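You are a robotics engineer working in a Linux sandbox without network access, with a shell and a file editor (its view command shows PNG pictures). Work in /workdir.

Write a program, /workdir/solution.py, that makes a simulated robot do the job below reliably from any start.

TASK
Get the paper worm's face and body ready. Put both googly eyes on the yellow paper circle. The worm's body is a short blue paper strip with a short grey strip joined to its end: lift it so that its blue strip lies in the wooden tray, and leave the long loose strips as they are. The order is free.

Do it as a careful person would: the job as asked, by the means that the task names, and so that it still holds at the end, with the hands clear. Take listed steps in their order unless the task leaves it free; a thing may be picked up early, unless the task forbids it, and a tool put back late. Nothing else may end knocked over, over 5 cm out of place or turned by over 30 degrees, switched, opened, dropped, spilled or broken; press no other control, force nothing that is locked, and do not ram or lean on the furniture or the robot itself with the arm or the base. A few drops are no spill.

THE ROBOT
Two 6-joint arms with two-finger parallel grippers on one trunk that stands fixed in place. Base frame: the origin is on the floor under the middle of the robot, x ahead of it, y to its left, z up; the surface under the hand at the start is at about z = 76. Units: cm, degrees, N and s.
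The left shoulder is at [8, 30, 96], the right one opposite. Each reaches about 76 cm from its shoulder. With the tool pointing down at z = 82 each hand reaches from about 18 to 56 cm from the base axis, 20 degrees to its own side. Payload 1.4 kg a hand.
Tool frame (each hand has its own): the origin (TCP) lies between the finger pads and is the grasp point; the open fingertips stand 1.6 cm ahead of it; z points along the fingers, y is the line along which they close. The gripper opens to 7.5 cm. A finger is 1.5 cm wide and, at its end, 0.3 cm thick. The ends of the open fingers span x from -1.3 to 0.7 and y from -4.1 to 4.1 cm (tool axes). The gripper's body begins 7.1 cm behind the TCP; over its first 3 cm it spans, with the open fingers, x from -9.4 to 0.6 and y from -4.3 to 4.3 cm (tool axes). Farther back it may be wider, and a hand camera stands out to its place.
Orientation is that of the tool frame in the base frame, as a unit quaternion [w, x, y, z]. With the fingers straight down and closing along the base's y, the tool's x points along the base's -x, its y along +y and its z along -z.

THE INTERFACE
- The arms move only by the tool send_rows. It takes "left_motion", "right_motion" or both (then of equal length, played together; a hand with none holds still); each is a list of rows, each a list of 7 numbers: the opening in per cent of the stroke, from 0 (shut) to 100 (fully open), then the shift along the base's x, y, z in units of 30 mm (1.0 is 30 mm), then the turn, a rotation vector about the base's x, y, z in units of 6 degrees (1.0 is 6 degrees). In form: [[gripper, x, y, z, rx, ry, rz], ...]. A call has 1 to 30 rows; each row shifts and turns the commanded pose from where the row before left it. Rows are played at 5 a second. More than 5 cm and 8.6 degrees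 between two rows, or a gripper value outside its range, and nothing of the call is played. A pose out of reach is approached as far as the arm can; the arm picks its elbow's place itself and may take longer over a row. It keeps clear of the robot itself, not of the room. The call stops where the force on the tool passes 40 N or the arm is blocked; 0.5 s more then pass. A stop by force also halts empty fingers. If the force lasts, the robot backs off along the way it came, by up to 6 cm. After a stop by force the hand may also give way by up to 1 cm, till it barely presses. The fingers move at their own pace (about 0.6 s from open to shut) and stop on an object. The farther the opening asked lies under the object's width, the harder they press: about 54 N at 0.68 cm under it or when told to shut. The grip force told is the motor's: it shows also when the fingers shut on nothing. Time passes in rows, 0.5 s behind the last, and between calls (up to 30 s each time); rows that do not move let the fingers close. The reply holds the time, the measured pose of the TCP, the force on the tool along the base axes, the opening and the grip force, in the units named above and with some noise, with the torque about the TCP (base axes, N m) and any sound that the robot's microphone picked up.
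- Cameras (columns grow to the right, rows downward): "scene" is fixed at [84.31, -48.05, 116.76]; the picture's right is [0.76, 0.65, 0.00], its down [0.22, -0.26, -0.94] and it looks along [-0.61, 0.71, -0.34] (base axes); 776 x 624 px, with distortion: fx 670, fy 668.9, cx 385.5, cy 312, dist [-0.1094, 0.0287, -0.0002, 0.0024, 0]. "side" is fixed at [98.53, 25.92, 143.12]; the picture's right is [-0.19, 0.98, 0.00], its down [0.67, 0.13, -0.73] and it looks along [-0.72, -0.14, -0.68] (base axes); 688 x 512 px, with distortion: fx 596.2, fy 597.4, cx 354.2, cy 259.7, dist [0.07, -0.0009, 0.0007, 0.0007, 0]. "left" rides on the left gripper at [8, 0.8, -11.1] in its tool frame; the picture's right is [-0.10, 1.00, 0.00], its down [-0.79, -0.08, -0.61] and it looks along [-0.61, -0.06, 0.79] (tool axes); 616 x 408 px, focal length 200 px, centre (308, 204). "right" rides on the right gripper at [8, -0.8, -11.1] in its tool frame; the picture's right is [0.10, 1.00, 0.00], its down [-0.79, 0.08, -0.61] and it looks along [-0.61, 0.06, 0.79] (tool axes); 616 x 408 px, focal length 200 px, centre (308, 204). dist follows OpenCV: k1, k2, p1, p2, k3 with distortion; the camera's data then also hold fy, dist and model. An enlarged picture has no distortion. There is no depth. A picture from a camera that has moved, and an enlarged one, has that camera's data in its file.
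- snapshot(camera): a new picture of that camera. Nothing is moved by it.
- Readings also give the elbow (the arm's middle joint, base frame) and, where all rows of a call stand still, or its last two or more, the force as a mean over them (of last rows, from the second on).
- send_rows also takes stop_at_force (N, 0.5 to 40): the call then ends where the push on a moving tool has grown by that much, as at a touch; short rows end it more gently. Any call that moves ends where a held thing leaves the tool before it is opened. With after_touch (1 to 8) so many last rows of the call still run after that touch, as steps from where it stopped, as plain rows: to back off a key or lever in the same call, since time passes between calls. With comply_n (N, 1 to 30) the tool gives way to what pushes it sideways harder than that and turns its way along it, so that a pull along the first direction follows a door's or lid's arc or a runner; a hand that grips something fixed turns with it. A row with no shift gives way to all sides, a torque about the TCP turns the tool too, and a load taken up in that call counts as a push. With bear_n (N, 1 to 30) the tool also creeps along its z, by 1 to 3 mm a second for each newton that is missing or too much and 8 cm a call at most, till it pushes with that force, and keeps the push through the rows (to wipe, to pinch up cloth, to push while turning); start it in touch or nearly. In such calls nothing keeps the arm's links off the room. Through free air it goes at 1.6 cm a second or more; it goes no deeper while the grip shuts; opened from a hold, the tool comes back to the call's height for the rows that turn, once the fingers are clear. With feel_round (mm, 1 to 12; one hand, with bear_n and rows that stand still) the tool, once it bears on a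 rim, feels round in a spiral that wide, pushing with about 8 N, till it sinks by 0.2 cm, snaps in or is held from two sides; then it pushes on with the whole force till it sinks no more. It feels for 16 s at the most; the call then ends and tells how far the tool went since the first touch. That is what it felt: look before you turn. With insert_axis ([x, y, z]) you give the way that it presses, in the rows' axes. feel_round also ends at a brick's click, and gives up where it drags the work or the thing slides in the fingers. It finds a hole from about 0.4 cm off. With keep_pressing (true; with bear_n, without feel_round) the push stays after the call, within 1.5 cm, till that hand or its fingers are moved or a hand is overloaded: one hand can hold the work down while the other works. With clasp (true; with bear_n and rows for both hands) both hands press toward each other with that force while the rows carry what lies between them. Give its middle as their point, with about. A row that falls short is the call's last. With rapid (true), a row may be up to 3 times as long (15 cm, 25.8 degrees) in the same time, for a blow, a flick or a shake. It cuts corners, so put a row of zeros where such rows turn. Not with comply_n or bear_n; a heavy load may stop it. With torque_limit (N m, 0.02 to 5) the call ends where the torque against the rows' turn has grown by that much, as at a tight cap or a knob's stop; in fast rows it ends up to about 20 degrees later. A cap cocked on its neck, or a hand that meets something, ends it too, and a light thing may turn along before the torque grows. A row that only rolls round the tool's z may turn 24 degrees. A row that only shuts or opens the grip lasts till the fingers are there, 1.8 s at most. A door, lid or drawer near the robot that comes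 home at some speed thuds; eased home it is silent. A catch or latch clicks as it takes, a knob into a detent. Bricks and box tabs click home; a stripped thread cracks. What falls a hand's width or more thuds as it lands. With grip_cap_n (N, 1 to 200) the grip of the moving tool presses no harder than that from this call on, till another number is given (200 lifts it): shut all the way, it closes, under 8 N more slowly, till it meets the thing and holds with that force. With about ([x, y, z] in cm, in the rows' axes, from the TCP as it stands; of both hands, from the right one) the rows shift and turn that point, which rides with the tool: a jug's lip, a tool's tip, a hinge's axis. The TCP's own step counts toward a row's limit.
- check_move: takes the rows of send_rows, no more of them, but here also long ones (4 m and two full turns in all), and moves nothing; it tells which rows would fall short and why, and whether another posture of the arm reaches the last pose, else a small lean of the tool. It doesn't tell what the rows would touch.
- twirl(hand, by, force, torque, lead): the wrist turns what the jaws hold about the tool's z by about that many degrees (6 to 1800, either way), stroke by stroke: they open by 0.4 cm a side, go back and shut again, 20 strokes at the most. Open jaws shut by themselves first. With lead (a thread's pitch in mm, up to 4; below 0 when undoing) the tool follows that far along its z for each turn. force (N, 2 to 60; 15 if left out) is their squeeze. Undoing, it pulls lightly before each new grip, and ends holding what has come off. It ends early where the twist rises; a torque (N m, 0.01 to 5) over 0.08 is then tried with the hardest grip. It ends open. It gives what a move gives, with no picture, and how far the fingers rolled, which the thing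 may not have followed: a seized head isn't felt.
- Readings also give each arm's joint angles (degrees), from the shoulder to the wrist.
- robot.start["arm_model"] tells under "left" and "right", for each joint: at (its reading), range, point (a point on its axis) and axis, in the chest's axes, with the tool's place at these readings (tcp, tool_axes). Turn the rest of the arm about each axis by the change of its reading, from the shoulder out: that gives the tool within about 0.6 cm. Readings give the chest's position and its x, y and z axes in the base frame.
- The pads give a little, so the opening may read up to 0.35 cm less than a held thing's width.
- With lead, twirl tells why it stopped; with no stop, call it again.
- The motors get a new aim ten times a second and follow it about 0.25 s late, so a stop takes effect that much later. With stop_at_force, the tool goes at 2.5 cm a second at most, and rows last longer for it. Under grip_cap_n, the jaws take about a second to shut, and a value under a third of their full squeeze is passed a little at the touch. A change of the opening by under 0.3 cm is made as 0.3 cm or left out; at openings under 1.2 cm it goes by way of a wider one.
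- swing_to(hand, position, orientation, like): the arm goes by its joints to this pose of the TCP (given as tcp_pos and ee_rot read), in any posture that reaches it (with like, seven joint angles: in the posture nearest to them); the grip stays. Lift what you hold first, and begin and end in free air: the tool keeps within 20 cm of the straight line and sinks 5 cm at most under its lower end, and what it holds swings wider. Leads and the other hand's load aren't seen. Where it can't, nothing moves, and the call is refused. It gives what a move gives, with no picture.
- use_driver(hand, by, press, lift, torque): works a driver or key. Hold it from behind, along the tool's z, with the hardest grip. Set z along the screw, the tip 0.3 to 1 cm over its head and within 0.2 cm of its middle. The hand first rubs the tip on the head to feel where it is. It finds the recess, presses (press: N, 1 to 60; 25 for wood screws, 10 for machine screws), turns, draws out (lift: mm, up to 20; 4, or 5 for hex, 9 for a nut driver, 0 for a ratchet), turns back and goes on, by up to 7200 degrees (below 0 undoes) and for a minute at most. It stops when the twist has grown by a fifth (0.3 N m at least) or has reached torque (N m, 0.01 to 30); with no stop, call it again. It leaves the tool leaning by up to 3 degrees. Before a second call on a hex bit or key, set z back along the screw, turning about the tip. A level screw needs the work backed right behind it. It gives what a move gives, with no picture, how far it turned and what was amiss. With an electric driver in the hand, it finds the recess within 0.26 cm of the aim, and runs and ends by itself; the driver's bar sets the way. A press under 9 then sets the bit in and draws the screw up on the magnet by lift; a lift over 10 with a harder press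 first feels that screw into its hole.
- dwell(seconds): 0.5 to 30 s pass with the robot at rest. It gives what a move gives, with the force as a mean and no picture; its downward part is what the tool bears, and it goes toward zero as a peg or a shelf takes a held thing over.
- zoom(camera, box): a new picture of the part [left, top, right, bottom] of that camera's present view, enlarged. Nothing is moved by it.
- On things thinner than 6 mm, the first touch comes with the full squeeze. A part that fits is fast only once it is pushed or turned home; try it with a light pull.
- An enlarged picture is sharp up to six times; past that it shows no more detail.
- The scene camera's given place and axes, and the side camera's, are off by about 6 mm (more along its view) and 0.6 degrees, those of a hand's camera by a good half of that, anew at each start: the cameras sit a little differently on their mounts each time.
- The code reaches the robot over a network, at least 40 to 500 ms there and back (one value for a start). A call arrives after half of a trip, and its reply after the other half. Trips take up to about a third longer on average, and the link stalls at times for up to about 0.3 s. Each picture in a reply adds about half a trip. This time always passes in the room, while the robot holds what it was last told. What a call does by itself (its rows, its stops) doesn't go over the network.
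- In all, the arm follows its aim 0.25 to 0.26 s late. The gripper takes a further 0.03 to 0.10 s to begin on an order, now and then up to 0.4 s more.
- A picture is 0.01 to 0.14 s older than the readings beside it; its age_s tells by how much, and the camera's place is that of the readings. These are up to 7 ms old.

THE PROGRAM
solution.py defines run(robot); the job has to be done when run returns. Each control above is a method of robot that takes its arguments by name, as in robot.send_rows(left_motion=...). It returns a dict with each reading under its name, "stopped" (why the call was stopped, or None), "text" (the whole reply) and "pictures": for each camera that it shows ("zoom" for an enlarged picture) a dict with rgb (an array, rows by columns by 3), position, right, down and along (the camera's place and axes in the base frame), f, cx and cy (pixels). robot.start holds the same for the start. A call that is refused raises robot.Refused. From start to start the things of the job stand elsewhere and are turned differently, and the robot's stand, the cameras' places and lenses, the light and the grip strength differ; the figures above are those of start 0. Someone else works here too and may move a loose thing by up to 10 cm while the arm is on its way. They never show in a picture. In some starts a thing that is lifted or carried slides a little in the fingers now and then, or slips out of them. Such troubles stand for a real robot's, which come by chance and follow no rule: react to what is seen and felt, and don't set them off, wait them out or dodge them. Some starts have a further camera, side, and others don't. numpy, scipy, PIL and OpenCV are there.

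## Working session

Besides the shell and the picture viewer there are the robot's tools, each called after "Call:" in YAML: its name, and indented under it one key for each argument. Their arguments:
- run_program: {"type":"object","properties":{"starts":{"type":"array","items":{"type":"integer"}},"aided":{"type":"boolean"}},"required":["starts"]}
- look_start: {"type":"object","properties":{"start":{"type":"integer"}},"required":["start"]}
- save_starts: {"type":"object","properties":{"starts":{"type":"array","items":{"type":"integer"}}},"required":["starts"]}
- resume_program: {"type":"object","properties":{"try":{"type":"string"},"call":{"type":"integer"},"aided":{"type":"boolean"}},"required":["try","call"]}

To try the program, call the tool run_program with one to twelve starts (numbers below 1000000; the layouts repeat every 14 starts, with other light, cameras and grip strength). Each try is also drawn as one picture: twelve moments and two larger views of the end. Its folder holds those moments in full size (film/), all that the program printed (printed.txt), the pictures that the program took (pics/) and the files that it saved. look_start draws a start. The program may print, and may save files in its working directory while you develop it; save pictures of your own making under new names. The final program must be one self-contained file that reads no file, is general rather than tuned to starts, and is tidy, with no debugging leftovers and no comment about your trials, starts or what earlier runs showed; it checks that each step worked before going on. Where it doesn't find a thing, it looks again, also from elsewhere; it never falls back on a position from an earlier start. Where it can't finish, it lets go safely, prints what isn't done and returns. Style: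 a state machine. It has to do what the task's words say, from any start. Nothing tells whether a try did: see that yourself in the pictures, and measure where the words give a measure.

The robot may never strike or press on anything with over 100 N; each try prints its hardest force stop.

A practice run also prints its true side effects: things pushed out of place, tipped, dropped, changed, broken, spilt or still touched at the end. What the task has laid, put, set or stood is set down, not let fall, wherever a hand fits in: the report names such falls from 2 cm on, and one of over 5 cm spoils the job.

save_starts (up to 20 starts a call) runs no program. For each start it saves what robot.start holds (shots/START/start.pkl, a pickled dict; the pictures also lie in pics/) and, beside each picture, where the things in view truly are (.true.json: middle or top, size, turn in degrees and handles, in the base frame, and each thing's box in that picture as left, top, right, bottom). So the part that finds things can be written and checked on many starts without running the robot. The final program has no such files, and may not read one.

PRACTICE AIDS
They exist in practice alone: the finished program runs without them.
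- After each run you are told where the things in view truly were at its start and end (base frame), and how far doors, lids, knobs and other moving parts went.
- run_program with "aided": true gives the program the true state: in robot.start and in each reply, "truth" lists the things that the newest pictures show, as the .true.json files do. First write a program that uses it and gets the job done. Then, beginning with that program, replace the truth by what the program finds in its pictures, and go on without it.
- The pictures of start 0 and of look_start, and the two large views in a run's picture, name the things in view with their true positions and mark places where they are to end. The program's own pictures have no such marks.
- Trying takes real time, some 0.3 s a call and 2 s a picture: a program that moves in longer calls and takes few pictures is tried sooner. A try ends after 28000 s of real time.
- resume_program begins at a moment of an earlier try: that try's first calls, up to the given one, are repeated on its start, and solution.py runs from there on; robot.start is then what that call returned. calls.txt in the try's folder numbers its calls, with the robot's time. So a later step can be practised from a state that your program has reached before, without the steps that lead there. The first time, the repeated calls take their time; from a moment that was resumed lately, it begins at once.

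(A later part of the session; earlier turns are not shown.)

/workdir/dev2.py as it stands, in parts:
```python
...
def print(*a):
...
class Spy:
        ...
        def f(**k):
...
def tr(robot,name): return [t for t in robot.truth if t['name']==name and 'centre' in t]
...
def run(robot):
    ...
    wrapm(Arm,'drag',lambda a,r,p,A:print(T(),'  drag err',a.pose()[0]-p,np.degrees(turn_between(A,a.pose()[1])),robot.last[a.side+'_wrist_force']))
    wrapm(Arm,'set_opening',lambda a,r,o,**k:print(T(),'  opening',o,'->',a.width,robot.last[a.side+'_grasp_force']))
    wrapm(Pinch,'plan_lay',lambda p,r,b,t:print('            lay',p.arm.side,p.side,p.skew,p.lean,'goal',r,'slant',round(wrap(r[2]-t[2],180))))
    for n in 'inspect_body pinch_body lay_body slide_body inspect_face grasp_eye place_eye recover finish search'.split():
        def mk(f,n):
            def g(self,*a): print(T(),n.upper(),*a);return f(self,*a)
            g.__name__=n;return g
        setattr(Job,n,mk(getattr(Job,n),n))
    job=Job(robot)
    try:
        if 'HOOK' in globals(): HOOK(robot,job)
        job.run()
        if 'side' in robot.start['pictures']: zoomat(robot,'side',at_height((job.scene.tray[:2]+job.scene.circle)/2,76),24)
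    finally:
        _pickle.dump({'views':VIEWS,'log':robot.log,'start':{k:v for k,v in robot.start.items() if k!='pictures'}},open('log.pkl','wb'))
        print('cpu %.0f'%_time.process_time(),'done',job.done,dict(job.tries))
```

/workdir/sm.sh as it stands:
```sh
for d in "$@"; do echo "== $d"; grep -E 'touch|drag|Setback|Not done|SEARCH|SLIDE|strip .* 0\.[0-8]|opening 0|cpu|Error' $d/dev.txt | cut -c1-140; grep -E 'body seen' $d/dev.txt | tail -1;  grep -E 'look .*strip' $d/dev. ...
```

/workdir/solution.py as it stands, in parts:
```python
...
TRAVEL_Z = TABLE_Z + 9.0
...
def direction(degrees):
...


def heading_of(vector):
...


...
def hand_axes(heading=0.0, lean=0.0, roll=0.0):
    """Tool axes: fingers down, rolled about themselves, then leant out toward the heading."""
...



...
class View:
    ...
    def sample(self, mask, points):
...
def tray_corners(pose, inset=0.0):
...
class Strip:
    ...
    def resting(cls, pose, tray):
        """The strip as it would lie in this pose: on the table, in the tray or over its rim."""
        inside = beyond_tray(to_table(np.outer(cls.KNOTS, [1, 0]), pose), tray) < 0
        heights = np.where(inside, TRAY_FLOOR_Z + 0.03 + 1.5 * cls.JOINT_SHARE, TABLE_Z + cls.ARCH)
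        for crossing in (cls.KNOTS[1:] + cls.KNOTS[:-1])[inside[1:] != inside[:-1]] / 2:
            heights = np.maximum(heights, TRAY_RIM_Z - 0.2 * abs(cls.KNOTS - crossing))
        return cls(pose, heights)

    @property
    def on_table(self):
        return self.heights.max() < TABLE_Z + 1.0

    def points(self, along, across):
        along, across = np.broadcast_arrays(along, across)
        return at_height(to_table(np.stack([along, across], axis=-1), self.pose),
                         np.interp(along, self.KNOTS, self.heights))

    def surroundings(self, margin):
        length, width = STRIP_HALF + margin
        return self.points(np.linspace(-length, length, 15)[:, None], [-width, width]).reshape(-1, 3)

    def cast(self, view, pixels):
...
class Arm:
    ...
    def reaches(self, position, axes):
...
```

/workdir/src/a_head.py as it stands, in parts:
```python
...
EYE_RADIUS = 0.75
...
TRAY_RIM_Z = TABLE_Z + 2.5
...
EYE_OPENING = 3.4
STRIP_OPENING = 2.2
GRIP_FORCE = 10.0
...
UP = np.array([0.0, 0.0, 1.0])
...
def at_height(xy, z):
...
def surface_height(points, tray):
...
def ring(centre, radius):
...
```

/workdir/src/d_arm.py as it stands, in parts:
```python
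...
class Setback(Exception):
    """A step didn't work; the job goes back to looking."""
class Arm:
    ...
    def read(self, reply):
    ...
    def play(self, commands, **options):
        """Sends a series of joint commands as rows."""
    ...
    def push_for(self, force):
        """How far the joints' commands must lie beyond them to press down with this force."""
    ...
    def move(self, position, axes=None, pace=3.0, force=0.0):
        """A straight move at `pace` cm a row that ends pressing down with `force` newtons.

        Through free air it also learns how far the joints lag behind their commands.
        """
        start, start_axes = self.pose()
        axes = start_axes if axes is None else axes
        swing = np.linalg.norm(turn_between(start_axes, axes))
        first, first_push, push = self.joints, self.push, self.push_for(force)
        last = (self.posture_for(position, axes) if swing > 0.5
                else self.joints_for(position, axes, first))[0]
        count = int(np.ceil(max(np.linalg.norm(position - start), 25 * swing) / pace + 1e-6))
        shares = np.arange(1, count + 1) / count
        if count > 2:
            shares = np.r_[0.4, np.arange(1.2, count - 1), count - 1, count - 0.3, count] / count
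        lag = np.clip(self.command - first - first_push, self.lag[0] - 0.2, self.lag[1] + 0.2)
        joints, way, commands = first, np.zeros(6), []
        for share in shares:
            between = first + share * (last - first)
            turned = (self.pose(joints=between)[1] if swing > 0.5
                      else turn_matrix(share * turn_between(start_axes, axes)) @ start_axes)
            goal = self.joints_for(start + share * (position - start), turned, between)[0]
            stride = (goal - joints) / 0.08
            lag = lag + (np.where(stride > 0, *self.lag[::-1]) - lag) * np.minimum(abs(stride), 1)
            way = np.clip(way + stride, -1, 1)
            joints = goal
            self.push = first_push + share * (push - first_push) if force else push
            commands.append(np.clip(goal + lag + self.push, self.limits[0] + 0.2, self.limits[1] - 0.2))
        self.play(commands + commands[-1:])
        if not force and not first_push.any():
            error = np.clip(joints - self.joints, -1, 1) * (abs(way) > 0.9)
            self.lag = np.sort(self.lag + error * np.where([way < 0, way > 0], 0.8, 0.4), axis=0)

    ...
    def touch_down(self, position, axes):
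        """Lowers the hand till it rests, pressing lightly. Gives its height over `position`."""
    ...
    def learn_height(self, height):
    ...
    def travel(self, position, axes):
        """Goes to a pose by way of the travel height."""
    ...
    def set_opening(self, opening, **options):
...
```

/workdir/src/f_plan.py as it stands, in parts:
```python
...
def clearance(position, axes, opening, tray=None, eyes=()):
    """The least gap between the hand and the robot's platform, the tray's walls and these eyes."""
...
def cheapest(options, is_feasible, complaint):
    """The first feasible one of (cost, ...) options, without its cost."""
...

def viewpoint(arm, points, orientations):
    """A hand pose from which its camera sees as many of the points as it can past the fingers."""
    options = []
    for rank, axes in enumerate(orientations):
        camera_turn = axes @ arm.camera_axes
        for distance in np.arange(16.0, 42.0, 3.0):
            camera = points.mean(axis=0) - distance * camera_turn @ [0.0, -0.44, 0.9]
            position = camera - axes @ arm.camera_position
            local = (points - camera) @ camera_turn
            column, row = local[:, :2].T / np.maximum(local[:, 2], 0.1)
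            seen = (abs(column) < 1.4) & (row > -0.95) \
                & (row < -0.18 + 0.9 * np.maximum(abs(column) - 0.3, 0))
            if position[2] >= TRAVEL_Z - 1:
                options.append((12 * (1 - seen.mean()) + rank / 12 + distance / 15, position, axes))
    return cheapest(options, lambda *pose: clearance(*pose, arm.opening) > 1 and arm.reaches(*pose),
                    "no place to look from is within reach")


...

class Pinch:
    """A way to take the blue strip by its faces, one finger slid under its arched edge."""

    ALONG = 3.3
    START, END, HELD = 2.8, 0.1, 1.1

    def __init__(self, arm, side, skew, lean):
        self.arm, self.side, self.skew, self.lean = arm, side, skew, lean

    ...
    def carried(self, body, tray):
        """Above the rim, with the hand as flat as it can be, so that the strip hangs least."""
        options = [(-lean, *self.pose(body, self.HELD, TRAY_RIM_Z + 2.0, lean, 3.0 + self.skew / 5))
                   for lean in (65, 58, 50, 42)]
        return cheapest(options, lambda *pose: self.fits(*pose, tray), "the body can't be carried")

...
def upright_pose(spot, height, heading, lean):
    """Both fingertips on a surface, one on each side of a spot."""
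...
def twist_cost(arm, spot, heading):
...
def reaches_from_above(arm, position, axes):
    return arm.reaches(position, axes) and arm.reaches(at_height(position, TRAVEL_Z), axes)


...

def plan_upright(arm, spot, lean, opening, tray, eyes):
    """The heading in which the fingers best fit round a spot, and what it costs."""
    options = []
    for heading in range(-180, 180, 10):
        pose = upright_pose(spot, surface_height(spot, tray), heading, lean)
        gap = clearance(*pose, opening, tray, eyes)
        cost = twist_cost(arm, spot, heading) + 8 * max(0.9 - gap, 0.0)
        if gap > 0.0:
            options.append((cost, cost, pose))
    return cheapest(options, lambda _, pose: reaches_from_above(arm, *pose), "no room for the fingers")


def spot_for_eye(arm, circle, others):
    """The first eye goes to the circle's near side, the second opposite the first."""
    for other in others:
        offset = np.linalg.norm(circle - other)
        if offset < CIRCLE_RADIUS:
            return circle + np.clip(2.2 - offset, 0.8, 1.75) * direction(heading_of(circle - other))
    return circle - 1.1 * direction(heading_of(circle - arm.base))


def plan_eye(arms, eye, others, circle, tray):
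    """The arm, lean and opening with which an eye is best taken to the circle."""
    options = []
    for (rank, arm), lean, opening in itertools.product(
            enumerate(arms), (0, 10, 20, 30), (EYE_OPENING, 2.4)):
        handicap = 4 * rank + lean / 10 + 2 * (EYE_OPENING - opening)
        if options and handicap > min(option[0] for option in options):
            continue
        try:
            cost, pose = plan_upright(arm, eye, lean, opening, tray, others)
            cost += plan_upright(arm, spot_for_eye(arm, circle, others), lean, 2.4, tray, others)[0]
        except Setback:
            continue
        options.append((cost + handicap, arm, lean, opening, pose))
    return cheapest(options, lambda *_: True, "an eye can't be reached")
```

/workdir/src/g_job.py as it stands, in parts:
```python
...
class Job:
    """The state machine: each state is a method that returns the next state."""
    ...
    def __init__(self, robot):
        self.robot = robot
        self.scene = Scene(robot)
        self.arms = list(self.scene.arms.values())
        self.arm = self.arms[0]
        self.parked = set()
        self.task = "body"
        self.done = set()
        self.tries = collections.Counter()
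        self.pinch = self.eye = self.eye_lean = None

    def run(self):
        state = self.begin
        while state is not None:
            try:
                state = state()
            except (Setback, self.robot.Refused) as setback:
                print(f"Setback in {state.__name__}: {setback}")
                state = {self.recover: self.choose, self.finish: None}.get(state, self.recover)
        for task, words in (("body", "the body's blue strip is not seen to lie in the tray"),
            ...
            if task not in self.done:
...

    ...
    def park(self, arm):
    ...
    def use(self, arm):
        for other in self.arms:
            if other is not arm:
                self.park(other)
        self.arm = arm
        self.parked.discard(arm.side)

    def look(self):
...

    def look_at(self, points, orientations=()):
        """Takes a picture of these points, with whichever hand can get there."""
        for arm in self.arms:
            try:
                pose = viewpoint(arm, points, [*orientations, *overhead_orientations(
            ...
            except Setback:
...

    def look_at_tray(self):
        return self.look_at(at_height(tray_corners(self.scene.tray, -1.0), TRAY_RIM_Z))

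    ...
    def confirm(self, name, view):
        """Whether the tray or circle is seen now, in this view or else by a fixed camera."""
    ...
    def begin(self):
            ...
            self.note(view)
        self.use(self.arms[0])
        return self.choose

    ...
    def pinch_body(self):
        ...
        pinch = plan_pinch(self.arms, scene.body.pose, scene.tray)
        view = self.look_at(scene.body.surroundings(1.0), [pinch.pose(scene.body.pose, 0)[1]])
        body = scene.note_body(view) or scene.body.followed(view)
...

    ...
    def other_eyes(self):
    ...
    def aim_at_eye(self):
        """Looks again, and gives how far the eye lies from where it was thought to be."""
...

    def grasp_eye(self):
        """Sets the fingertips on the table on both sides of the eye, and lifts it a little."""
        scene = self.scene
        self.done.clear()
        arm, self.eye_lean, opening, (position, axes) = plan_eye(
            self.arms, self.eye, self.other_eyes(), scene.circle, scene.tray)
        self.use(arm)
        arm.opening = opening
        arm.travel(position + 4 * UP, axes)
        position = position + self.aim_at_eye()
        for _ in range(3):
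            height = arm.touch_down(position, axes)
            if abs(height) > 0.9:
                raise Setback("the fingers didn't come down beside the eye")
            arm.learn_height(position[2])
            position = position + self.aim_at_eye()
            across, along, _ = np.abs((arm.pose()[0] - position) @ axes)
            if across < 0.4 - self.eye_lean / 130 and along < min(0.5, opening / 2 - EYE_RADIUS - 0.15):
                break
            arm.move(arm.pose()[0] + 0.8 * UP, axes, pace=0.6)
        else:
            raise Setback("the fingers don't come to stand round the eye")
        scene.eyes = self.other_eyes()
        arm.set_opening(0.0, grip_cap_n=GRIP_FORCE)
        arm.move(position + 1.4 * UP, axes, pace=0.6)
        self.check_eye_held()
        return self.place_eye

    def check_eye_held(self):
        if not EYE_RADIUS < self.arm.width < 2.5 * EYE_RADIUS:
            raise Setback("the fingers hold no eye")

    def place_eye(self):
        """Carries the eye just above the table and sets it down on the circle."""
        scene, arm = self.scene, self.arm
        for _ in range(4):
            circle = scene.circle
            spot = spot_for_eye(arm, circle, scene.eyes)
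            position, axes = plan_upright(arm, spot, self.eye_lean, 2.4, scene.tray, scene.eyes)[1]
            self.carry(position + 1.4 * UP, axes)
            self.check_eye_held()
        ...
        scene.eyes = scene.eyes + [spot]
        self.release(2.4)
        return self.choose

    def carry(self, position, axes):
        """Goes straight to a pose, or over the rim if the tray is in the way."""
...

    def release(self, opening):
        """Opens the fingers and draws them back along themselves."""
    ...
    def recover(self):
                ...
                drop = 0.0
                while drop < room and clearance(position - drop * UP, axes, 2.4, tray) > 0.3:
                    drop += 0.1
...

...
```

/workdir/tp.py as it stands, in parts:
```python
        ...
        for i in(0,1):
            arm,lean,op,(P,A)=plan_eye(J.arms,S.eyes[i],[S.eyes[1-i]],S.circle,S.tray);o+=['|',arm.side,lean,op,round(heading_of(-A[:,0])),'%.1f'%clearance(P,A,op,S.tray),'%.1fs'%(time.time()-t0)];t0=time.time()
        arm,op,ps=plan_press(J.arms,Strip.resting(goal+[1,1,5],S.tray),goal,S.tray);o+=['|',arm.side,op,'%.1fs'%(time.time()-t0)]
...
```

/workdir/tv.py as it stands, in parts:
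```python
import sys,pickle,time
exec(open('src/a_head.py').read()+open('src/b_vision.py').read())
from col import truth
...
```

```bash
cd /workdir && python - <<'E'
def sub(f,a,b):
    s=open(f).read();assert s.count(a)==1,(f,a,s.count(a));open(f,'w').write(s.replace(a,b))
sub('src/d_arm.py','''        first, first_push, push = self.joints, self.push, self.push_for(force)
''','''        first, was_pressing = self.joints, self.push.any()
''')
sub('src/d_arm.py','''self.command - first - first_push, self''','''self.command - first - self.push, self''')
sub('src/d_arm.py','''        joints, way, commands = first, np.zeros(6), []
''','''        joints, way, path = first, np.zeros(6), []
''')
sub('src/d_arm.py','''            self.push = first_push + share * (push - first_push) if force else push
            commands.append(np.clip(goal + lag + self.push, self.limits[0] + 0.2, self.limits[1] - 0.2))
        self.play(commands + commands[-1:])
        if not force and not first_push.any():
''','''            path.append(goal + lag)
        commands = [command + (self.push if force else 0.0) for command in path + path[-1:]]
        self.push = self.push_for(force)
        commands += [path[-1] + self.push] * (2 if force else 0)
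        self.play(np.clip(commands, self.limits[0] + 0.2, self.limits[1] - 0.2))
        if not force and not was_pressing:
''')
sub('src/f_plan.py','''        options = [(-lean, *self.pose(body, self.HELD, TRAY_RIM_Z + 2.0, lean, 3.0 + self.skew / 5))
                   for lean in (65, 58, 50, 42)]''','''        options = [(-lean, *self.pose(body, self.HELD, TRAY_RIM_Z + 2.2, lean, 3.0))
                   for lean in (60, 54, 48, 42)]''')
s=open('src/f_plan.py').read()
a=s.index('def plan_upright');b=s.index('def spot_for_eye')
s=s[:a]+'''def plan_upright(arm, spot, openings, tray, eyes):
    """The cost, opening and pose with which the fingers best fit round a spot."""
    options = []
    for heading, lean, opening in itertools.product(range(-180, 180, 10), (0, 8, 16, 26), openings):
        pose = upright_pose(spot, surface_height(spot, tray), heading, lean)
        gap = clearance(*pose, opening, tray, eyes)
        cost = twist_cost(arm, spot, heading) + lean / 5 + 2 * (openings[0] - opening) \\
            + 8 * max(0.9 - gap, 0.0)
        if gap > 0.0:
            options.append((cost, cost, opening, pose))
    return cheapest(options, lambda cost, opening, pose: reaches_from_above(arm, *pose),
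                    "there is no room for the fingers")


'''+s[b:]
a=s.index('def plan_eye')
s=s[:a]+'''def plan_eye(arms, eye, others, circle, tray):
    """The arm, opening and pose with which an eye is best taken to the circle."""
    options = []
    for rank, arm in enumerate(arms):
        with contextlib.suppress(Setback):
            taking, opening, pose = plan_upright(arm, eye, (EYE_OPENING, TIGHT_OPENING), tray, others)
            placing = plan_upright(arm, spot_for_eye(arm, circle, others), (TIGHT_OPENING,), tray, others)
            options.append((2 * rank + taking + placing[0] / 2, arm, opening, pose))
            if options[0][0] < 2:
                break
    return cheapest(options, lambda *_: True, "an eye can't be reached")
'''
open('src/f_plan.py','w').write(s)
sub('src/a_head.py','STRIP_OPENING','TIGHT_OPENING = 2.4\nSTRIP_OPENING')
s=open('src/g_job.py').read()
a=s.index('    def grasp_eye');b=s.index('    def carry(')
s=s[:a]+'''    def grasp_eye(self):
        """Sets the fingertips on the table on both sides of the eye, and lifts it a little."""
        scene = self.scene
        self.done.clear()
        arms = sorted(self.arms, key=lambda arm: arm is not self.arm)
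        arm, opening, (position, axes) = plan_eye(
            arms, self.eye, self.other_eyes(), scene.circle, scene.tray)
        if arm is not self.arm:
            self.use(arm)
            return self.inspect_face
        arm.opening = opening
        arm.travel(position + 4 * UP, axes)
        position = position + self.aim_at_eye()
        creep = np.zeros(3)
        for _ in range(3):
            if abs(arm.touch_down(position - creep, axes)) > 0.9:
                raise Setback("the fingers didn't come down beside the eye")
            creep = (creep + arm.pose()[0] - position) * [0.7, 0.7, 0.0]
            arm.learn_height(position[2])
            position = position + self.aim_at_eye()
            across, along, _ = np.abs((arm.pose()[0] - position) @ axes)
            if across < 0.35 and along < min(0.5, opening / 2 - EYE_RADIUS - 0.15):
                break
            arm.move(arm.pose()[0] + UP, axes, pace=0.6)
        else:
            raise Setback("the fingers don't come to stand round the eye")
        arm.set_opening(0.0, grip_cap_n=GRIP_FORCE)
        arm.move(position + 1.4 * UP, axes, pace=0.6)
        self.check_eye_held()
        return self.place_eye

    def check_eye_held(self):
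        if not EYE_RADIUS < self.arm.width < 2.5 * EYE_RADIUS:
            raise Setback("the fingers hold no eye")

    def place_eye(self):
        """Carries the eye just above the table and sets it down on the circle."""
        scene, arm, others = self.scene, self.arm, self.other_eyes()
        for _ in range(4):
            circle = scene.circle
            spot = spot_for_eye(arm, circle, others)
            position, axes = plan_upright(arm, spot, (TIGHT_OPENING,), scene.tray, others)[2]
            self.carry(position + 1.4 * UP, axes)
            self.check_eye_held()
            view = self.look()
            if "circle" in view.confirmed or not view.sample(view.yellow, ring(circle, 2.0)).any():
                if not self.confirm("circle", view):
                    raise Setback("the circle is not where it was")
            shift = at_height(scene.circle - circle, 0.0)
            if np.linalg.norm(shift) < 0.4:
                break
        arm.touch_down(position + shift, axes)
        arm.move(arm.pose()[0] + 0.15 * UP, axes)
        self.check_eye_held()
        scene.eyes = others + [spot]
        self.release(TIGHT_OPENING)
        return self.choose

'''+s[b:]
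s=s.replace("self.pinch = self.eye = self.eye_lean = None","self.pinch = self.eye = None").replace("axes, 2.4, tray)","axes, TIGHT_OPENING, tray)").replace("self.release(2.4)","self.release(TIGHT_OPENING)")
s=s.replace('''        """Takes a picture of these points, with whichever hand can get there."""
        for arm in self.arms:''','''        """Takes a picture of these points, with the hand in use if that can get there."""
        for arm in self.arms:''')
s=s.replace('''        for other in self.arms:
            if other is not arm:
                self.park(other)
        self.arm = arm
        self.parked.discard(arm.side)''','''        """Makes this the first of the arms, and takes the other out of its way."""
        self.arms.sort(key=lambda other: other is not arm)
        self.park(self.arms[1])
        self.parked.discard(arm.side)''')
s=s.replace('''        self.arm = self.arms[0]
''','')
s=s.replace('''    def run(self):
        state''','''    @property
    def arm(self):
        return self.arms[0]

    def run(self):
        state''')
s=s.replace('''        arms = sorted(self.arms, key=lambda arm: arm is not self.arm)
        arm, opening, (position, axes) = plan_eye(
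            arms,''','''        arm, opening, (position, axes) = plan_eye(
            self.arms,''')
s=s.replace("        for arm in self.arms:\n            try:","        for arm in list(self.arms):\n            try:")
s=s.replace("        self.use(self.arms[0])\n","        self.use(self.arm)\n")
open('src/g_job.py','w').write(s)
s=open('tp.py').read()
s=s.replace("arm,lean,op,(P,A)=plan_eye","arm,op,(P,A)=plan_eye").replace("arm.side,lean,op","arm.side,round(np.degrees(np.arccos(-A[2,2]))),op")
open('tp.py','w').write(s)
sub('dev2.py',"    job=Job(robot)\n","""    def lb(self,f=Job.lay_body):
        if robot.truth:
            robot.snapshot(camera=job.scene.fixed_cameras[0]);print('    lifted',[np.array(b['own_corners'])[:,2].tolist() for b in tr(robot,'folded paper strip')])
        return f(self)
    lb.__name__='lay_body';Job.lay_body=lb
    job=Job(robot)
""")
E
sed -i "s/'touch|drag|/'lifted|touch|drag|/" sm.sh; python tp.py; cat src/*.py dev2.py > solution.py
```

```text
0 left 1 24 65 -66 leans [43, 46] h 0.7 slant 27 0.1s | left 0 3.4 -40 6.9 0.2s | left 0 3.4 -50 7.8 0.2s | left 4.5 0.2s
1 left 1 24 65 -30 leans [61, 51] h 0.5 slant -27 0.0s | left 0 3.4 -60 3.6 0.2s | left 0 3.4 -50 2.4 0.2s | left 4.5 0.2s
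2 left 1 24 65 -61 leans [55, 46] h 0.7 slant 27 0.0s | left 0 3.4 -40 1.5 0.2s | left 0 3.4 -50 3.1 0.2s | left 4.5 0.3s
3 left 1 24 65 -60 leans [49, 46] h 0.7 slant 27 0.1s | left 0 3.4 -40 1.3 0.2s | left 0 3.4 -50 3.1 0.2s | left 4.5 0.2s
4 left 1 40 65 -12 leans [62, 53] h 0.5 slant -27 0.0s | left 0 3.4 -40 7.4 0.3s | left 0 3.4 -60 1.3 0.2s | left 4.5 0.2s
5 left 1 24 65 -37 leans [61, 51] h 0.5 slant -27 0.0s | left 0 3.4 -40 2.0 0.2s | left 0 3.4 -50 3.0 0.2s | left 4.5 0.2s
6 left 1 40 65 -25 leans [62, 53] h 0.5 slant -27 0.0s | left 0 3.4 -100 11.1 0.6s | left 0 3.4 -40 8.6 0.3s | left 4.5 0.2s
7 left 1 40 65 40 leans [62, 53] h 0.5 slant -27 0.1s | right 0 3.4 40 2.1 0.7s | right 0 3.4 30 6.2 0.9s | left 4.5 0.2s
8 left 1 24 65 -18 leans [49, 51] h 0.5 slant -27 0.0s | left 0 3.4 -40 7.3 0.2s | left 0 3.4 -30 6.6 0.2s | left 4.5 0.2s
9 left 1 24 65 -57 leans [49, 46] h 0.7 slant 27 0.1s | left 0 2.4 -80 0.6 0.4s | left 0 3.4 -80 1.4 0.2s | left 4.5 0.2s
10 left 1 24 65 68 leans [55, 51] h 0.5 slant -27 0.1s | left 0 3.4 -40 2.1 0.2s | left 0 3.4 -50 3.0 0.2s | left 4.5 0.2s
11 left 1 40 65 -52 leans [44, 48] h 0.9 slant 27 0.1s | left 0 3.4 -40 0.9 0.3s | left 0 3.4 -40 6.5 0.3s | left 4.5 0.3s
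12 left 1 24 65 -56 leans [55, 46] h 0.7 slant 27 0.0s | left 0 3.4 -60 3.8 0.2s | left 0 3.4 -50 2.6 0.2s | left 4.5 0.2s
13 left 1 24 65 -70 leans [49, 51] h 0.5 slant -27 0.1s | left 0 3.4 -60 3.6 0.2s | left 0 3.4 -60 3.6 0.2s | left 4.5 0.3s
```

```bash
cd /workdir && python - <<'E'
def sub(f,a,b):
    s=open(f).read();assert s.count(a)==1,(f,a,s.count(a));open(f,'w').write(s.replace(a,b))
s=open('src/f_plan.py').read()
a=s.index('def viewpoint');b=s.index('class Pinch')
s=s[:a]+'''def viewpoints(arm, points, orientations):
    """Hand poses to look from; they cost less the more of the points show past the fingers."""
    for handicap, axes in orientations:
        camera_turn = axes @ arm.camera_axes
        for distance in np.arange(16.0, 42.0, 3.0):
            camera = points.mean(axis=0) - distance * camera_turn @ [0.0, -0.44, 0.9]
            position = camera - axes @ arm.camera_position
            local = (points - camera) @ camera_turn
            column, row = local[:, :2].T / np.maximum(local[:, 2], 0.1)
            seen = (abs(column) < 1.4) & (row > -0.95) \\
                & (row < -0.18 + 0.9 * np.maximum(abs(column) - 0.3, 0))
            if position[2] >= TRAVEL_Z - 1:
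                yield 12 * (1 - seen.mean()) + handicap + distance / 15, arm, position, axes


def plan_look(arms, points, change, pinch_axes=None):
    """The arm and pose that best look down on the points; `change` swings the view round."""
    options = []
    for rank, arm in enumerate(arms):
        radial = heading_of(points.mean(axis=0)[:2] - arm.base) + (0, 25, -25)[change % 3]
        orientations = [(1.5 * rank + (lean + 10) / 25 + abs(turn) / 200, hand_axes(radial + turn, lean))
                        for lean in (-10, 0, 12, 24, 34) for turn in (0, -35, 35, -70, 70)]
        if pinch_axes is not None and rank == 0:
            orientations.append((0.0, pinch_axes))
        options += viewpoints(arm, points, orientations)
    return cheapest(options, lambda arm, *pose: clearance(*pose, EYE_OPENING) > 1 and arm.reaches(*pose),
                    "no place to look from is within reach")


'''+s[b:]
s=s.replace('''    return arm.reaches(position, axes) and arm.reaches(at_height(position, TRAVEL_Z), axes)''','''    """Whether the arm gets down to a pose without being at full stretch."""
    beyond = position[:2] + 1.5 * direction(heading_of(position[:2] - arm.base))
    return arm.reaches(position, axes) and arm.reaches(at_height(beyond, TRAVEL_Z), axes)''')
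open('src/f_plan.py','w').write(s)
s=open('src/g_job.py').read()
a=s.index('    def look_at(');b=s.index('    def look_at_tray')
s=s[:a]+'''    def look_at(self, points, pinch_axes=None):
        """Takes a picture of these points with a hand's camera."""
        arm, position, axes = plan_look(self.arms, points, self.tries[self.task, "missed"], pinch_axes)
        self.use(arm)
        arm.opening = EYE_OPENING
        arm.travel(position, axes)
        return self.look()

'''+s[b:]
s=s.replace('''        view = self.look_at(scene.body.surroundings(1.0), [pinch.pose(scene.body.pose, 0)[1]])''','''        self.use(pinch.arm)
        view = self.look_at(scene.body.surroundings(1.0), pinch.pose(scene.body.pose, 0.0)[1])''')
s=s.replace('''        if arm is not self.arm:
            self.use(arm)
            return self.inspect_face
''','''        self.use(arm)
''')
open('src/g_job.py','w').write(s)
s=open('tp.py').read()
s=s.replace("    except Setback","""        for pts in (at_height(tray_corners(S.tray,-1),78.5),S.body.surroundings(1.0),np.vstack([ring(S.circle,3.7)]+[ring(e,1.5) for e in S.eyes])):
            arm,P,A=plan_look(J.arms,pts,0);o+=['|',arm.side[0],round(P[2]),round(np.degrees(np.arccos(-A[2,2])))]
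        o+=['%.1fs'%(time.time()-t0)]
    except Setback""")
open('tp.py','w').write(s)
E
python tp.py | cut -d'|' -f2,3,5-; cat src/*.py dev2.py > solution.py
```

```text
 left 0 3.4 -40 6.9 0.3s | left 0 3.4 -100 10.0 0.3s | l 101 12 | l 87 34 | l 87 12 0.7s
 left 0 3.4 -60 3.6 0.2s | left 0 3.4 -50 2.4 0.2s | l 94 10 | l 85 24 | l 86 0 0.4s
 left 0 3.4 -40 1.5 0.2s | left 0 3.4 -50 3.1 0.2s | l 98 0 | l 87 24 | l 89 10 0.5s
 left 0 3.4 -40 1.3 0.2s | left 0 3.4 -50 3.1 0.2s | l 98 0 | l 87 24 | l 89 10 0.5s
 left 0 3.4 0 6.0 0.3s | left 0 3.4 -60 1.3 0.3s | l 102 24 | l 93 34 | l 86 0 0.8s
 left 0 3.4 -40 2.0 0.2s | left 0 3.4 -50 3.0 0.2s | l 106 12 | l 85 24 | l 86 10 0.5s
 right 0 3.4 40 12.1 0.8s | left 0 3.4 -40 8.6 0.4s | l 98 12 | l 93 34 | l 87 12 0.9s
 right 0 3.4 40 2.1 0.8s | right 0 3.4 30 6.2 1.0s | l 98 12 | l 93 34 | l 85 24 0.9s
 left 0 3.4 -40 7.3 0.2s | left 0 3.4 -30 6.6 0.2s | l 102 24 | l 89 34 | l 86 10 0.7s
 left 0 2.4 -80 0.6 0.5s | left 0 3.4 -80 1.4 0.2s | l 103 12 | l 85 12 | l 86 10 0.3s
 left 0 3.4 -40 2.1 0.2s | left 0 3.4 -50 3.0 0.2s | l 101 12 | l 90 24 | l 89 10 0.5s
 left 0 3.4 -40 0.9 0.3s | left 0 3.4 0 5.4 0.7s | l 98 12 | l 93 34 | l 86 0 0.8s
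 left 0 3.4 -60 3.8 0.2s | left 0 3.4 -50 2.6 0.2s | l 101 0 | l 85 24 | l 86 0 0.4s
 left 0 3.4 -110 3.3 0.3s | left 0 3.4 -60 3.6 0.2s | l 94 10 | l 85 24 | l 84 12 0.5s
```

```bash
cd /workdir && cat src/*.py dev2.py > solution.py && python -c "import solution" && ls runs | tail -5
```

```text
016_start1
017_start11
017_start3
017_start6
017_start7
```

Call:
run_program:
  starts: [7,20,19,22,24,26]
  aided: true

```text
start 7: the program ran to its end; ended at 131 s after 78 calls; force stops 0; side effects: none; picture: runs/018_start7/film.png
truly, at the start (base frame, cm): googly eye middle [39.0, -3.0, 76.2], turned -90.0 degrees; paper circle middle [48.0, -7.0, 76.0], its own corners [[46.1, -5.1, 76.0], [46.1, -8.9, 76.0], [49.9, -8.9, 76.0], [49.9, -5.1, 76.0]], 100% lying open; googly eye middle [39.0, -11.0, 76.2], turned -90.0 degrees; folded paper strip middle [69.4, 6.8, 76.4], its own corners [[58.7, 4.1, 76.0], [73.9, 6.1, 76.2], [77.1, 9.4, 76.3], [58.6, 6.8, 76.1]], 94% lying open; wooden tray top [46.0, 14.5, 76.5], turned 67.0 degrees; wooden tray middle [46.0, 14.5, 77.2], turned 67.0 degrees; glue cap middle [69.0, -27.0, 83.4], turned -90.0 degrees; glue stick middle [69.0, -27.0, 80.3], turned -90.0 degrees; glue stick knob middle [69.0, -27.0, 76.6], turned to -0.0 degrees (shut 0.0, open 360.0); paper slip middle [61.5, -47.0, 76.0], its own corners [[57.4, -42.0, 76.0], [58.2, -52.5, 76.0], [65.5, -52.0, 76.0], [64.8, -41.5, 76.0]], 100% lying open; paper strip middle [73.7, -9.6, 76.1], its own corners [[83.0, 2.2, 76.1], [62.8, -19.6, 76.1], [64.6, -21.4, 76.1], [84.8, 0.5, 76.1]], 100% lying open
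truly, at the end (base frame, cm): googly eye middle [46.9, -7.6, 76.2], turned -170.0 degrees; paper circle middle [48.2, -6.7, 76.0], its own corners [[46.3, -4.8, 76.0], [46.2, -8.6, 76.0], [50.1, -8.6, 76.0], [50.1, -4.8, 76.0]], 100% lying open; googly eye middle [49.0, -6.2, 76.3], turned -94.0 degrees; folded paper strip middle [46.8, 15.7, 77.1], its own corners [[39.1, 7.8, 76.5], [51.1, 17.7, 76.6], [52.0, 21.9, 78.3], [37.6, 10.0, 76.6]], 97% lying open; wooden tray top [46.0, 14.5, 76.5], turned 67.0 degrees; folded paper strip middle [48.9, 25.0, 77.8], its own corners [[44.6, 31.8, 76.9], [51.1, 17.5, 76.5], [51.8, 21.8, 78.1], [46.5, 35.3, 76.1]], 92% lying open
truly, parts that move: glue stick knob turns from 0 (shut) to 360 (open) degrees: -0 at the start, -0 to -0 on the way, -0 at the end

start 20: the program ran to its end; ended at 197 s after 98 calls; force stops 0; side effects: none; picture: runs/018_start20/film.png
truly, at the start (base frame, cm): googly eye middle [39.0, 2.0, 76.2], turned -90.0 degrees; paper circle middle [48.0, -2.0, 76.0], its own corners [[46.1, -0.1, 76.0], [46.1, -3.9, 76.0], [49.9, -3.9, 76.0], [49.9, -0.1, 76.0]], 100% lying open; googly eye middle [39.0, -6.0, 76.2], turned -90.0 degrees; folded paper strip middle [69.4, 11.8, 76.4], its own corners [[58.7, 9.1, 76.0], [73.9, 11.1, 76.2], [77.1, 14.4, 76.3], [58.6, 11.8, 76.1]], 94% lying open; wooden tray top [47.3, 23.2, 76.5], turned -178.0 degrees; wooden tray middle [47.3, 23.2, 77.2], turned -178.0 degrees; pen cap middle [59.7, 45.5, 76.6], turned -171.0 degrees; paper strip middle [73.8, 25.9, 76.1], its own corners [[88.7, 24.6, 76.2], [59.4, 29.6, 76.2], [58.9, 26.9, 76.1], [88.2, 22.1, 76.1]], 100% lying open; paper strip middle [74.1, 26.8, 76.1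], its own corners [[89.0, 27.8, 76.3], [59.3, 28.1, 76.1], [59.3, 25.5, 76.1], [89.0, 25.6, 76.2]], 100% lying open
truly, at the end (base frame, cm): googly eye middle [49.7, -1.3, 76.3], turned -160.0 degrees; paper circle middle [48.6, -1.8, 76.0], its own corners [[46.8, 0.1, 76.0], [46.7, -3.7, 76.0], [50.5, -3.7, 76.0], [50.6, 0.1, 76.0]], 100% lying open; googly eye middle [47.5, -2.4, 76.2], turned 150.0 degrees; folded paper strip middle [48.7, 22.9, 77.1], its own corners [[38.6, 27.2, 76.5], [52.1, 19.7, 76.6], [56.4, 20.2, 78.2], [40.1, 29.4, 76.6]], 95% lying open; wooden tray top [47.3, 23.2, 76.5], turned -178.0 degrees; wooden tray middle [47.3, 23.2, 77.2], turned -178.0 degrees
truly, parts that move: peg's sprung half turns from 0 (shut) to 14 (open) degrees: -0 at the start, -0 to -0 on the way, -0 at the end; glue stick knob turns from 0 (shut) to 360 (open) degrees: -0 at the start, -0 to -0 on the way, -0 at the end

start 19: the program ran to its end; ended at 166 s after 92 calls; force stops 0; side effects: none; picture: runs/018_start19/film.png
truly, at the start (base frame, cm): googly eye middle [29.0, 12.0, 76.2], turned -90.0 degrees; paper circle middle [38.0, 8.0, 76.0], its own corners [[36.1, 9.9, 76.0], [36.1, 6.1, 76.0], [39.9, 6.1, 76.0], [39.9, 9.9, 76.0]], 100% lying open; googly eye middle [29.0, 4.0, 76.2], turned -90.0 degrees; folded paper strip middle [59.4, 21.8, 76.4], its own corners [[48.7, 19.1, 76.0], [63.9, 21.1, 76.2], [67.1, 24.5, 76.3], [48.6, 21.8, 76.1]], 94% lying open; wooden tray top [36.1, 25.2, 76.5], turned 170.0 degrees; wooden tray middle [36.1, 25.2, 77.2], turned 170.0 degrees; glue cap middle [59.0, -12.0, 83.4], turned -90.0 degrees; glue stick middle [59.0, -12.0, 80.3], turned -90.0 degrees;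 pen cap middle [49.6, 55.5, 76.6], turned -171.0 degrees; glue stick knob middle [59.0, -12.0, 76.6], turned to -0.0 degrees (shut 0.0, open 360.0); paper strip middle [63.7, 5.5, 76.1], its own corners [[73.0, 17.3, 76.1], [52.8, -4.6, 76.1], [54.6, -6.4, 76.1], [74.8, 15.5, 76.1]], 100% lying open; paper strip middle [63.8, 35.9, 76.1], its own corners [[78.7, 34.7, 76.2], [49.4, 39.6, 76.2], [48.9, 36.9, 76.1], [78.2, 32.1, 76.1]], 100% lying open; paper strip middle [64.1, 36.8, 76.1], its own corners [[79.0, 37.9, 76.3], [49.3, 38.1, 76.1], [49.3, 35.5, 76.1], [79.0, 35.7, 76.2]], 100% lying open; felt pen middle [48.8, 60.9, 76.6], turned -171.0 degrees; paper strip middle [64.1, 39.6, 76.0], its own corners [[79.0, 40.7, 76.1], [49.3, 40.9, 76.1], [49.3, 38.3, 76.1], [79.0, 38.1, 76.1]], 100% lying open; paper strip middle [64.1, 42.3, 76.1], its own corners [[79.0, 43.1, 76.1], [49.3, 43.5, 76.2], [49.3, 41.0, 76.2], [79.0, 40.9, 76.1]], 100% lying open
truly, at the end (base frame, cm): googly eye middle [37.0, 8.6, 76.2], turned -80.0 degrees; paper circle middle [37.7, 7.8, 76.0], its own corners [[35.9, 9.8, 76.0], [35.8, 6.0, 76.0], [39.6, 5.9, 76.0], [39.7, 9.7, 76.0]], 100% lying open; googly eye middle [38.7, 7.3, 76.2], turned -71.0 degrees; folded paper strip middle [36.7, 24.6, 77.1], its own corners [[27.4, 30.6, 76.5], [39.4, 20.8, 76.6], [43.8, 20.7, 77.9], [29.4, 32.5, 76.6]], 97% lying open; wooden tray top [36.1, 25.2, 76.5], turned 170.0 degrees; wooden tray middle [36.1, 25.2, 77.2], turned 170.0 degrees; folded paper strip middle [46.1, 24.4, 77.8], its own corners [[51.8, 30.1, 77.0], [39.2, 20.8, 76.5], [43.7, 20.9, 77.8], [55.7, 29.0, 76.1]], 91% lying open
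truly, parts that move: glue stick knob turns from 0 (shut) to 360 (open) degrees: -0 at the start, -0 to -0 on the way, -0 at the end; peg's sprung half turns from 0 (shut) to 14 (open) degrees: -0 at the start, -0 to -0 on the way, -0 at the end

start 22: the program ran to its end; ended at 181 s after 85 calls; force stops 0; side effects: none; picture: runs/018_start22/film.png
truly, at the start (base frame, cm): googly eye middle [34.0, 12.0, 76.2], turned -90.0 degrees; paper circle middle [43.0, 8.0, 76.0], its own corners [[41.1, 9.9, 76.0], [41.1, 6.1, 76.0], [44.9, 6.1, 76.0], [44.9, 9.9, 76.0]], 100% lying open; googly eye middle [34.0, 4.0, 76.2], turned -90.0 degrees; folded paper strip middle [64.4, 21.8, 76.4], its own corners [[53.7, 19.1, 76.0], [68.9, 21.1, 76.2], [72.1, 24.5, 76.3], [53.6, 21.8, 76.1]], 94% lying open; wooden tray top [42.2, 37.1, 76.5], turned 9.0 degrees; wooden tray middle [42.2, 37.1, 77.2], turned 9.0 degrees; pen cap middle [54.7, 55.5, 76.6], turned -171.0 degrees; paper strip middle [68.8, 35.9, 76.1], its own corners [[83.7, 34.6, 76.2], [54.4, 39.6, 76.2], [54.0, 36.9, 76.1], [83.2, 32.1, 76.1]], 100% lying open; paper strip middle [69.1, 36.8, 76.1], its own corners [[84.0, 37.8, 76.3], [54.3, 38.1, 76.1], [54.3, 35.5, 76.1], [84.0, 35.6, 76.2]], 100% lying open; paper strip middle [69.2, 39.6, 76.0], its own corners [[84.1, 40.7, 76.1], [54.3, 40.9, 76.1], [54.3, 38.3, 76.1], [84.0, 38.1, 76.1]], 100% lying open; folded paper strip middle [71.0, 28.8, 76.5], its own corners [[70.7, 37.1, 76.3], [68.8, 20.9, 76.2], [71.8, 24.5, 76.3], [74.1, 39.4, 76.1]], 94% lying open; paper strip middle [69.2, 42.2, 76.1], its own corners [[84.0, 43.1, 76.1], [54.3, 43.5, 76.2], [54.3, 41.0, 76.2], [84.1, 40.9, 76.1]], 100% lying open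; paper strip middle [68.6, 43.2, 76.1], its own corners [[83.0, 46.2, 76.1], [53.7, 42.5, 76.1], [54.2, 39.9, 76.3], [83.6, 43.6, 76.0]], 100% lying open; paper strip middle [68.6, 45.0, 76.1], its own corners [[82.5, 49.8, 76.1], [54.0, 42.7, 76.1], [54.7, 40.2, 76.0], [83.1, 47.2, 76.1]], 100% lying open; felt pen middle [53.8, 60.9, 76.6], turned -171.0 degrees; paper strip middle [73.8, 33.2, 76.1], its own corners [[88.3, 30.2, 76.1], [60.1, 39.1, 76.4], [59.3, 36.2, 76.3], [87.5, 27.4, 76.1]], 100% lying open
truly, at the end (base frame, cm): googly eye middle [41.6, 8.6, 76.2], turned -90.0 degrees; paper circle middle [42.6, 7.6, 76.0], its own corners [[40.7, 9.6, 76.0], [40.7, 5.8, 76.0], [44.5, 5.7, 76.0], [44.5, 9.5, 76.0]], 100% lying open; googly eye middle [43.1, 7.3, 76.2], turned -90.0 degrees; folded paper strip middle [43.4, 36.4, 77.3], its own corners [[33.0, 40.1, 76.5], [47.1, 33.4, 76.6], [51.1, 34.1, 78.8], [34.4, 42.4, 76.7]], 95% lying open; wooden tray top [42.2, 37.1, 76.5], turned 9.0 degrees; wooden tray middle [42.2, 37.1, 77.2], turned 9.0 degrees; folded paper strip middle [53.2, 37.3, 78.4], its own corners [[59.3, 41.4, 77.0], [46.8, 33.4, 76.5], [50.9, 34.3, 78.6], [62.9, 39.7, 78.1]], 71% lying open
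truly, parts that move: peg's sprung half turns from 0 (shut) to 14 (open) degrees: -0 at the start, -0 to -0 on the way, -0 at the end; glue stick knob turns from 0 (shut) to 360 (open) degrees: -0 at the start, -0 to -0 on the way, -0 at the end

start 24: the program ran to its end; ended at 143 s after 77 calls; force stops 0; side effects: none; picture: runs/018_start24/film.png
truly, at the start (base frame, cm): googly eye middle [29.0, 7.0, 76.2], turned -90.0 degrees; paper circle middle [38.0, 3.0, 76.0], its own corners [[36.1, 4.9, 76.0], [36.1, 1.1, 76.0], [39.9, 1.1, 76.0], [39.9, 4.9, 76.0]], 100% lying open; googly eye middle [29.0, -1.0, 76.2], turned -90.0 degrees; folded paper strip middle [59.4, 16.8, 76.4], its own corners [[48.7, 14.1, 76.0], [63.9, 16.1, 76.2], [67.1, 19.5, 76.3], [48.6, 16.8, 76.1]], 94% lying open; wooden tray top [38.4, 31.1, 76.5], turned -85.0 degrees; wooden tray middle [38.4, 31.1, 77.2], turned -85.0 degrees; pen cap middle [49.7, 50.5, 76.6], turned -171.0 degrees; glue cap middle [59.0, -17.0, 83.4], turned -90.0 degrees; glue stick middle [59.0, -17.0, 80.3], turned -90.0 degrees; felt pen middle [48.8, 55.9, 76.6], turned -171.0 degrees; paper strip middle [63.8, 30.9, 76.1], its own corners [[78.7, 29.6, 76.2], [49.4, 34.6, 76.2], [49.0, 31.9, 76.1], [78.2, 27.1, 76.1]], 100% lying open; glue stick knob middle [59.0, -17.0, 76.6], turned to -0.0 degrees (shut 0.0, open 360.0); paper strip middle [64.1, 31.8, 76.1], its own corners [[79.0, 32.8, 76.3], [49.3, 33.1, 76.1], [49.3, 30.5, 76.1], [79.0, 30.6, 76.2]], 100% lying open; paper strip middle [64.2, 37.2, 76.1], its own corners [[79.0, 38.1, 76.1], [49.3, 38.5, 76.2], [49.3, 36.0, 76.2], [79.1, 35.9, 76.1]], 100% lying open; paper strip middle [63.6, 38.2, 76.1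], its own corners [[78.0, 41.2, 76.1], [48.7, 37.5, 76.1], [49.2, 34.9, 76.3], [78.6, 38.6, 76.0]], 100% lying open; paper strip middle [64.2, 34.6, 76.0], its own corners [[79.1, 35.7, 76.1], [49.3, 35.9, 76.1], [49.3, 33.3, 76.1], [79.0, 33.1, 76.1]], 100% lying open
truly, at the end (base frame, cm): googly eye middle [36.9, 3.9, 76.2], turned -89.0 degrees; paper circle middle [37.9, 3.0, 76.0], its own corners [[36.0, 5.0, 76.0], [36.0, 1.2, 76.0], [39.8, 1.1, 76.0], [39.8, 4.9, 76.0]], 100% lying open; googly eye middle [38.6, 2.5, 76.2], turned -81.0 degrees; folded paper strip middle [38.2, 31.9, 77.1], its own corners [[35.1, 21.3, 76.6], [41.0, 35.6, 76.6], [39.8, 39.8, 78.1], [32.7, 22.5, 76.6]], 96% lying open; wooden tray top [38.4, 31.1, 76.5], turned -85.0 degrees; folded paper strip middle [35.5, 41.0, 77.8], its own corners [[28.5, 44.9, 76.9], [41.1, 35.4, 76.5], [39.6, 39.6, 77.9], [28.6, 49.0, 76.2]], 92% lying open; wooden tray middle [38.4, 31.1, 77.2], turned -85.0 degrees
truly, parts that move: glue stick knob turns from 0 (shut) to 360 (open) degrees: -0 at the start, -0 to -0 on the way, -0 at the end; peg's sprung half turns from 0 (shut) to 14 (open) degrees: -0 at the start, -0 to -0 on the way, -0 at the end

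start 26: the program ran to its end; ended at 148 s after 82 calls; force stops 0; side effects: none; picture: runs/018_start26/film.png
truly, at the start (base frame, cm): googly eye middle [29.0, 2.0, 76.2], turned -90.0 degrees; paper circle middle [38.0, -2.0, 76.0], its own corners [[36.1, -0.1, 76.0], [36.1, -3.9, 76.0], [39.9, -3.9, 76.0], [39.9, -0.1, 76.0]], 100% lying open; googly eye middle [29.0, -6.0, 76.2], turned -90.0 degrees; folded paper strip middle [59.4, 11.8, 76.4], its own corners [[48.7, 9.1, 76.0], [63.9, 11.1, 76.2], [67.1, 14.5, 76.3], [48.6, 11.8, 76.1]], 94% lying open; wooden tray top [32.1, 23.3, 76.5], turned 96.0 degrees; wooden tray middle [32.1, 23.3, 77.2], turned 96.0 degrees; pen cap middle [49.6, 45.5, 76.6], turned -171.0 degrees; glue cap middle [59.0, -22.0, 83.4], turned -90.0 degrees; paper strip middle [63.8, 25.9, 76.1], its own corners [[78.7, 24.7, 76.2], [49.4, 29.6, 76.2], [48.9, 26.9, 76.1], [78.2, 22.1, 76.1]], 100% lying open; paper strip middle [64.1, 26.8, 76.1], its own corners [[79.0, 27.9, 76.3], [49.3, 28.1, 76.1], [49.3, 25.5, 76.1], [79.0, 25.7, 76.2]], 100% lying open; glue stick middle [59.0, -22.0, 80.3], turned -90.0 degrees; paper strip middle [64.1, 29.6, 76.0], its own corners [[79.0, 30.7, 76.1], [49.3, 30.9, 76.1], [49.3, 28.3, 76.1], [79.0, 28.1, 76.1]], 100% lying open; paper strip middle [64.1, 32.3, 76.1], its own corners [[79.0, 33.1, 76.1], [49.3, 33.5, 76.2], [49.3, 31.0, 76.2], [79.0, 30.9, 76.1]], 100% lying open; paper strip middle [63.6, 33.2, 76.1], its own corners [[78.0, 36.2, 76.1], [48.7, 32.5, 76.1], [49.1, 29.9, 76.3], [78.6, 33.6, 76.0]], 100% lying open; folded paper strip middle [66.0, 18.8, 76.5], its own corners [[65.7, 27.1, 76.3], [63.8, 10.9, 76.2], [66.8, 14.5, 76.3], [69.1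, 29.4, 76.1]], 94% lying open; paper strip middle [63.6, 35.0, 76.1], its own corners [[77.4, 39.8, 76.1], [49.0, 32.7, 76.1], [49.7, 30.2, 76.0], [78.1, 37.2, 76.1]], 100% lying open
truly, at the end (base frame, cm): googly eye middle [36.8, -1.1, 76.2], turned -91.0 degrees; paper circle middle [37.7, -2.0, 76.0], its own corners [[35.9, -0.1, 76.0], [35.8, -3.9, 76.0], [39.6, -4.0, 76.0], [39.7, -0.2, 76.0]], 100% lying open; googly eye middle [38.2, -2.6, 76.2], turned -79.0 degrees; folded paper strip middle [33.2, 21.7, 77.3], its own corners [[26.0, 30.0, 76.5], [34.8, 17.3, 77.2], [39.0, 16.0, 78.4], [28.4, 31.3, 76.6]], 97% lying open; wooden tray top [32.1, 23.3, 76.5], turned 96.0 degrees; wooden tray middle [32.1, 23.3, 77.2], turned 96.0 degrees; folded paper strip middle [42.3, 18.9, 77.9], its own corners [[49.4, 22.9, 76.9], [34.5, 17.4, 77.1], [39.0, 16.2, 78.2], [52.8, 20.8, 76.1]], 93% lying open; glue cap middle [59.0, -22.0, 83.4], turned -90.0 degrees
truly, parts that move: peg's sprung half turns from 0 (shut) to 14 (open) degrees: -0 at the start, -0 to -0 on the way, -0 at the end; glue stick knob turns from 0 (shut) to 360 (open) degrees: -0 at the start, -0 to -0 on the way, -0 at the end
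```

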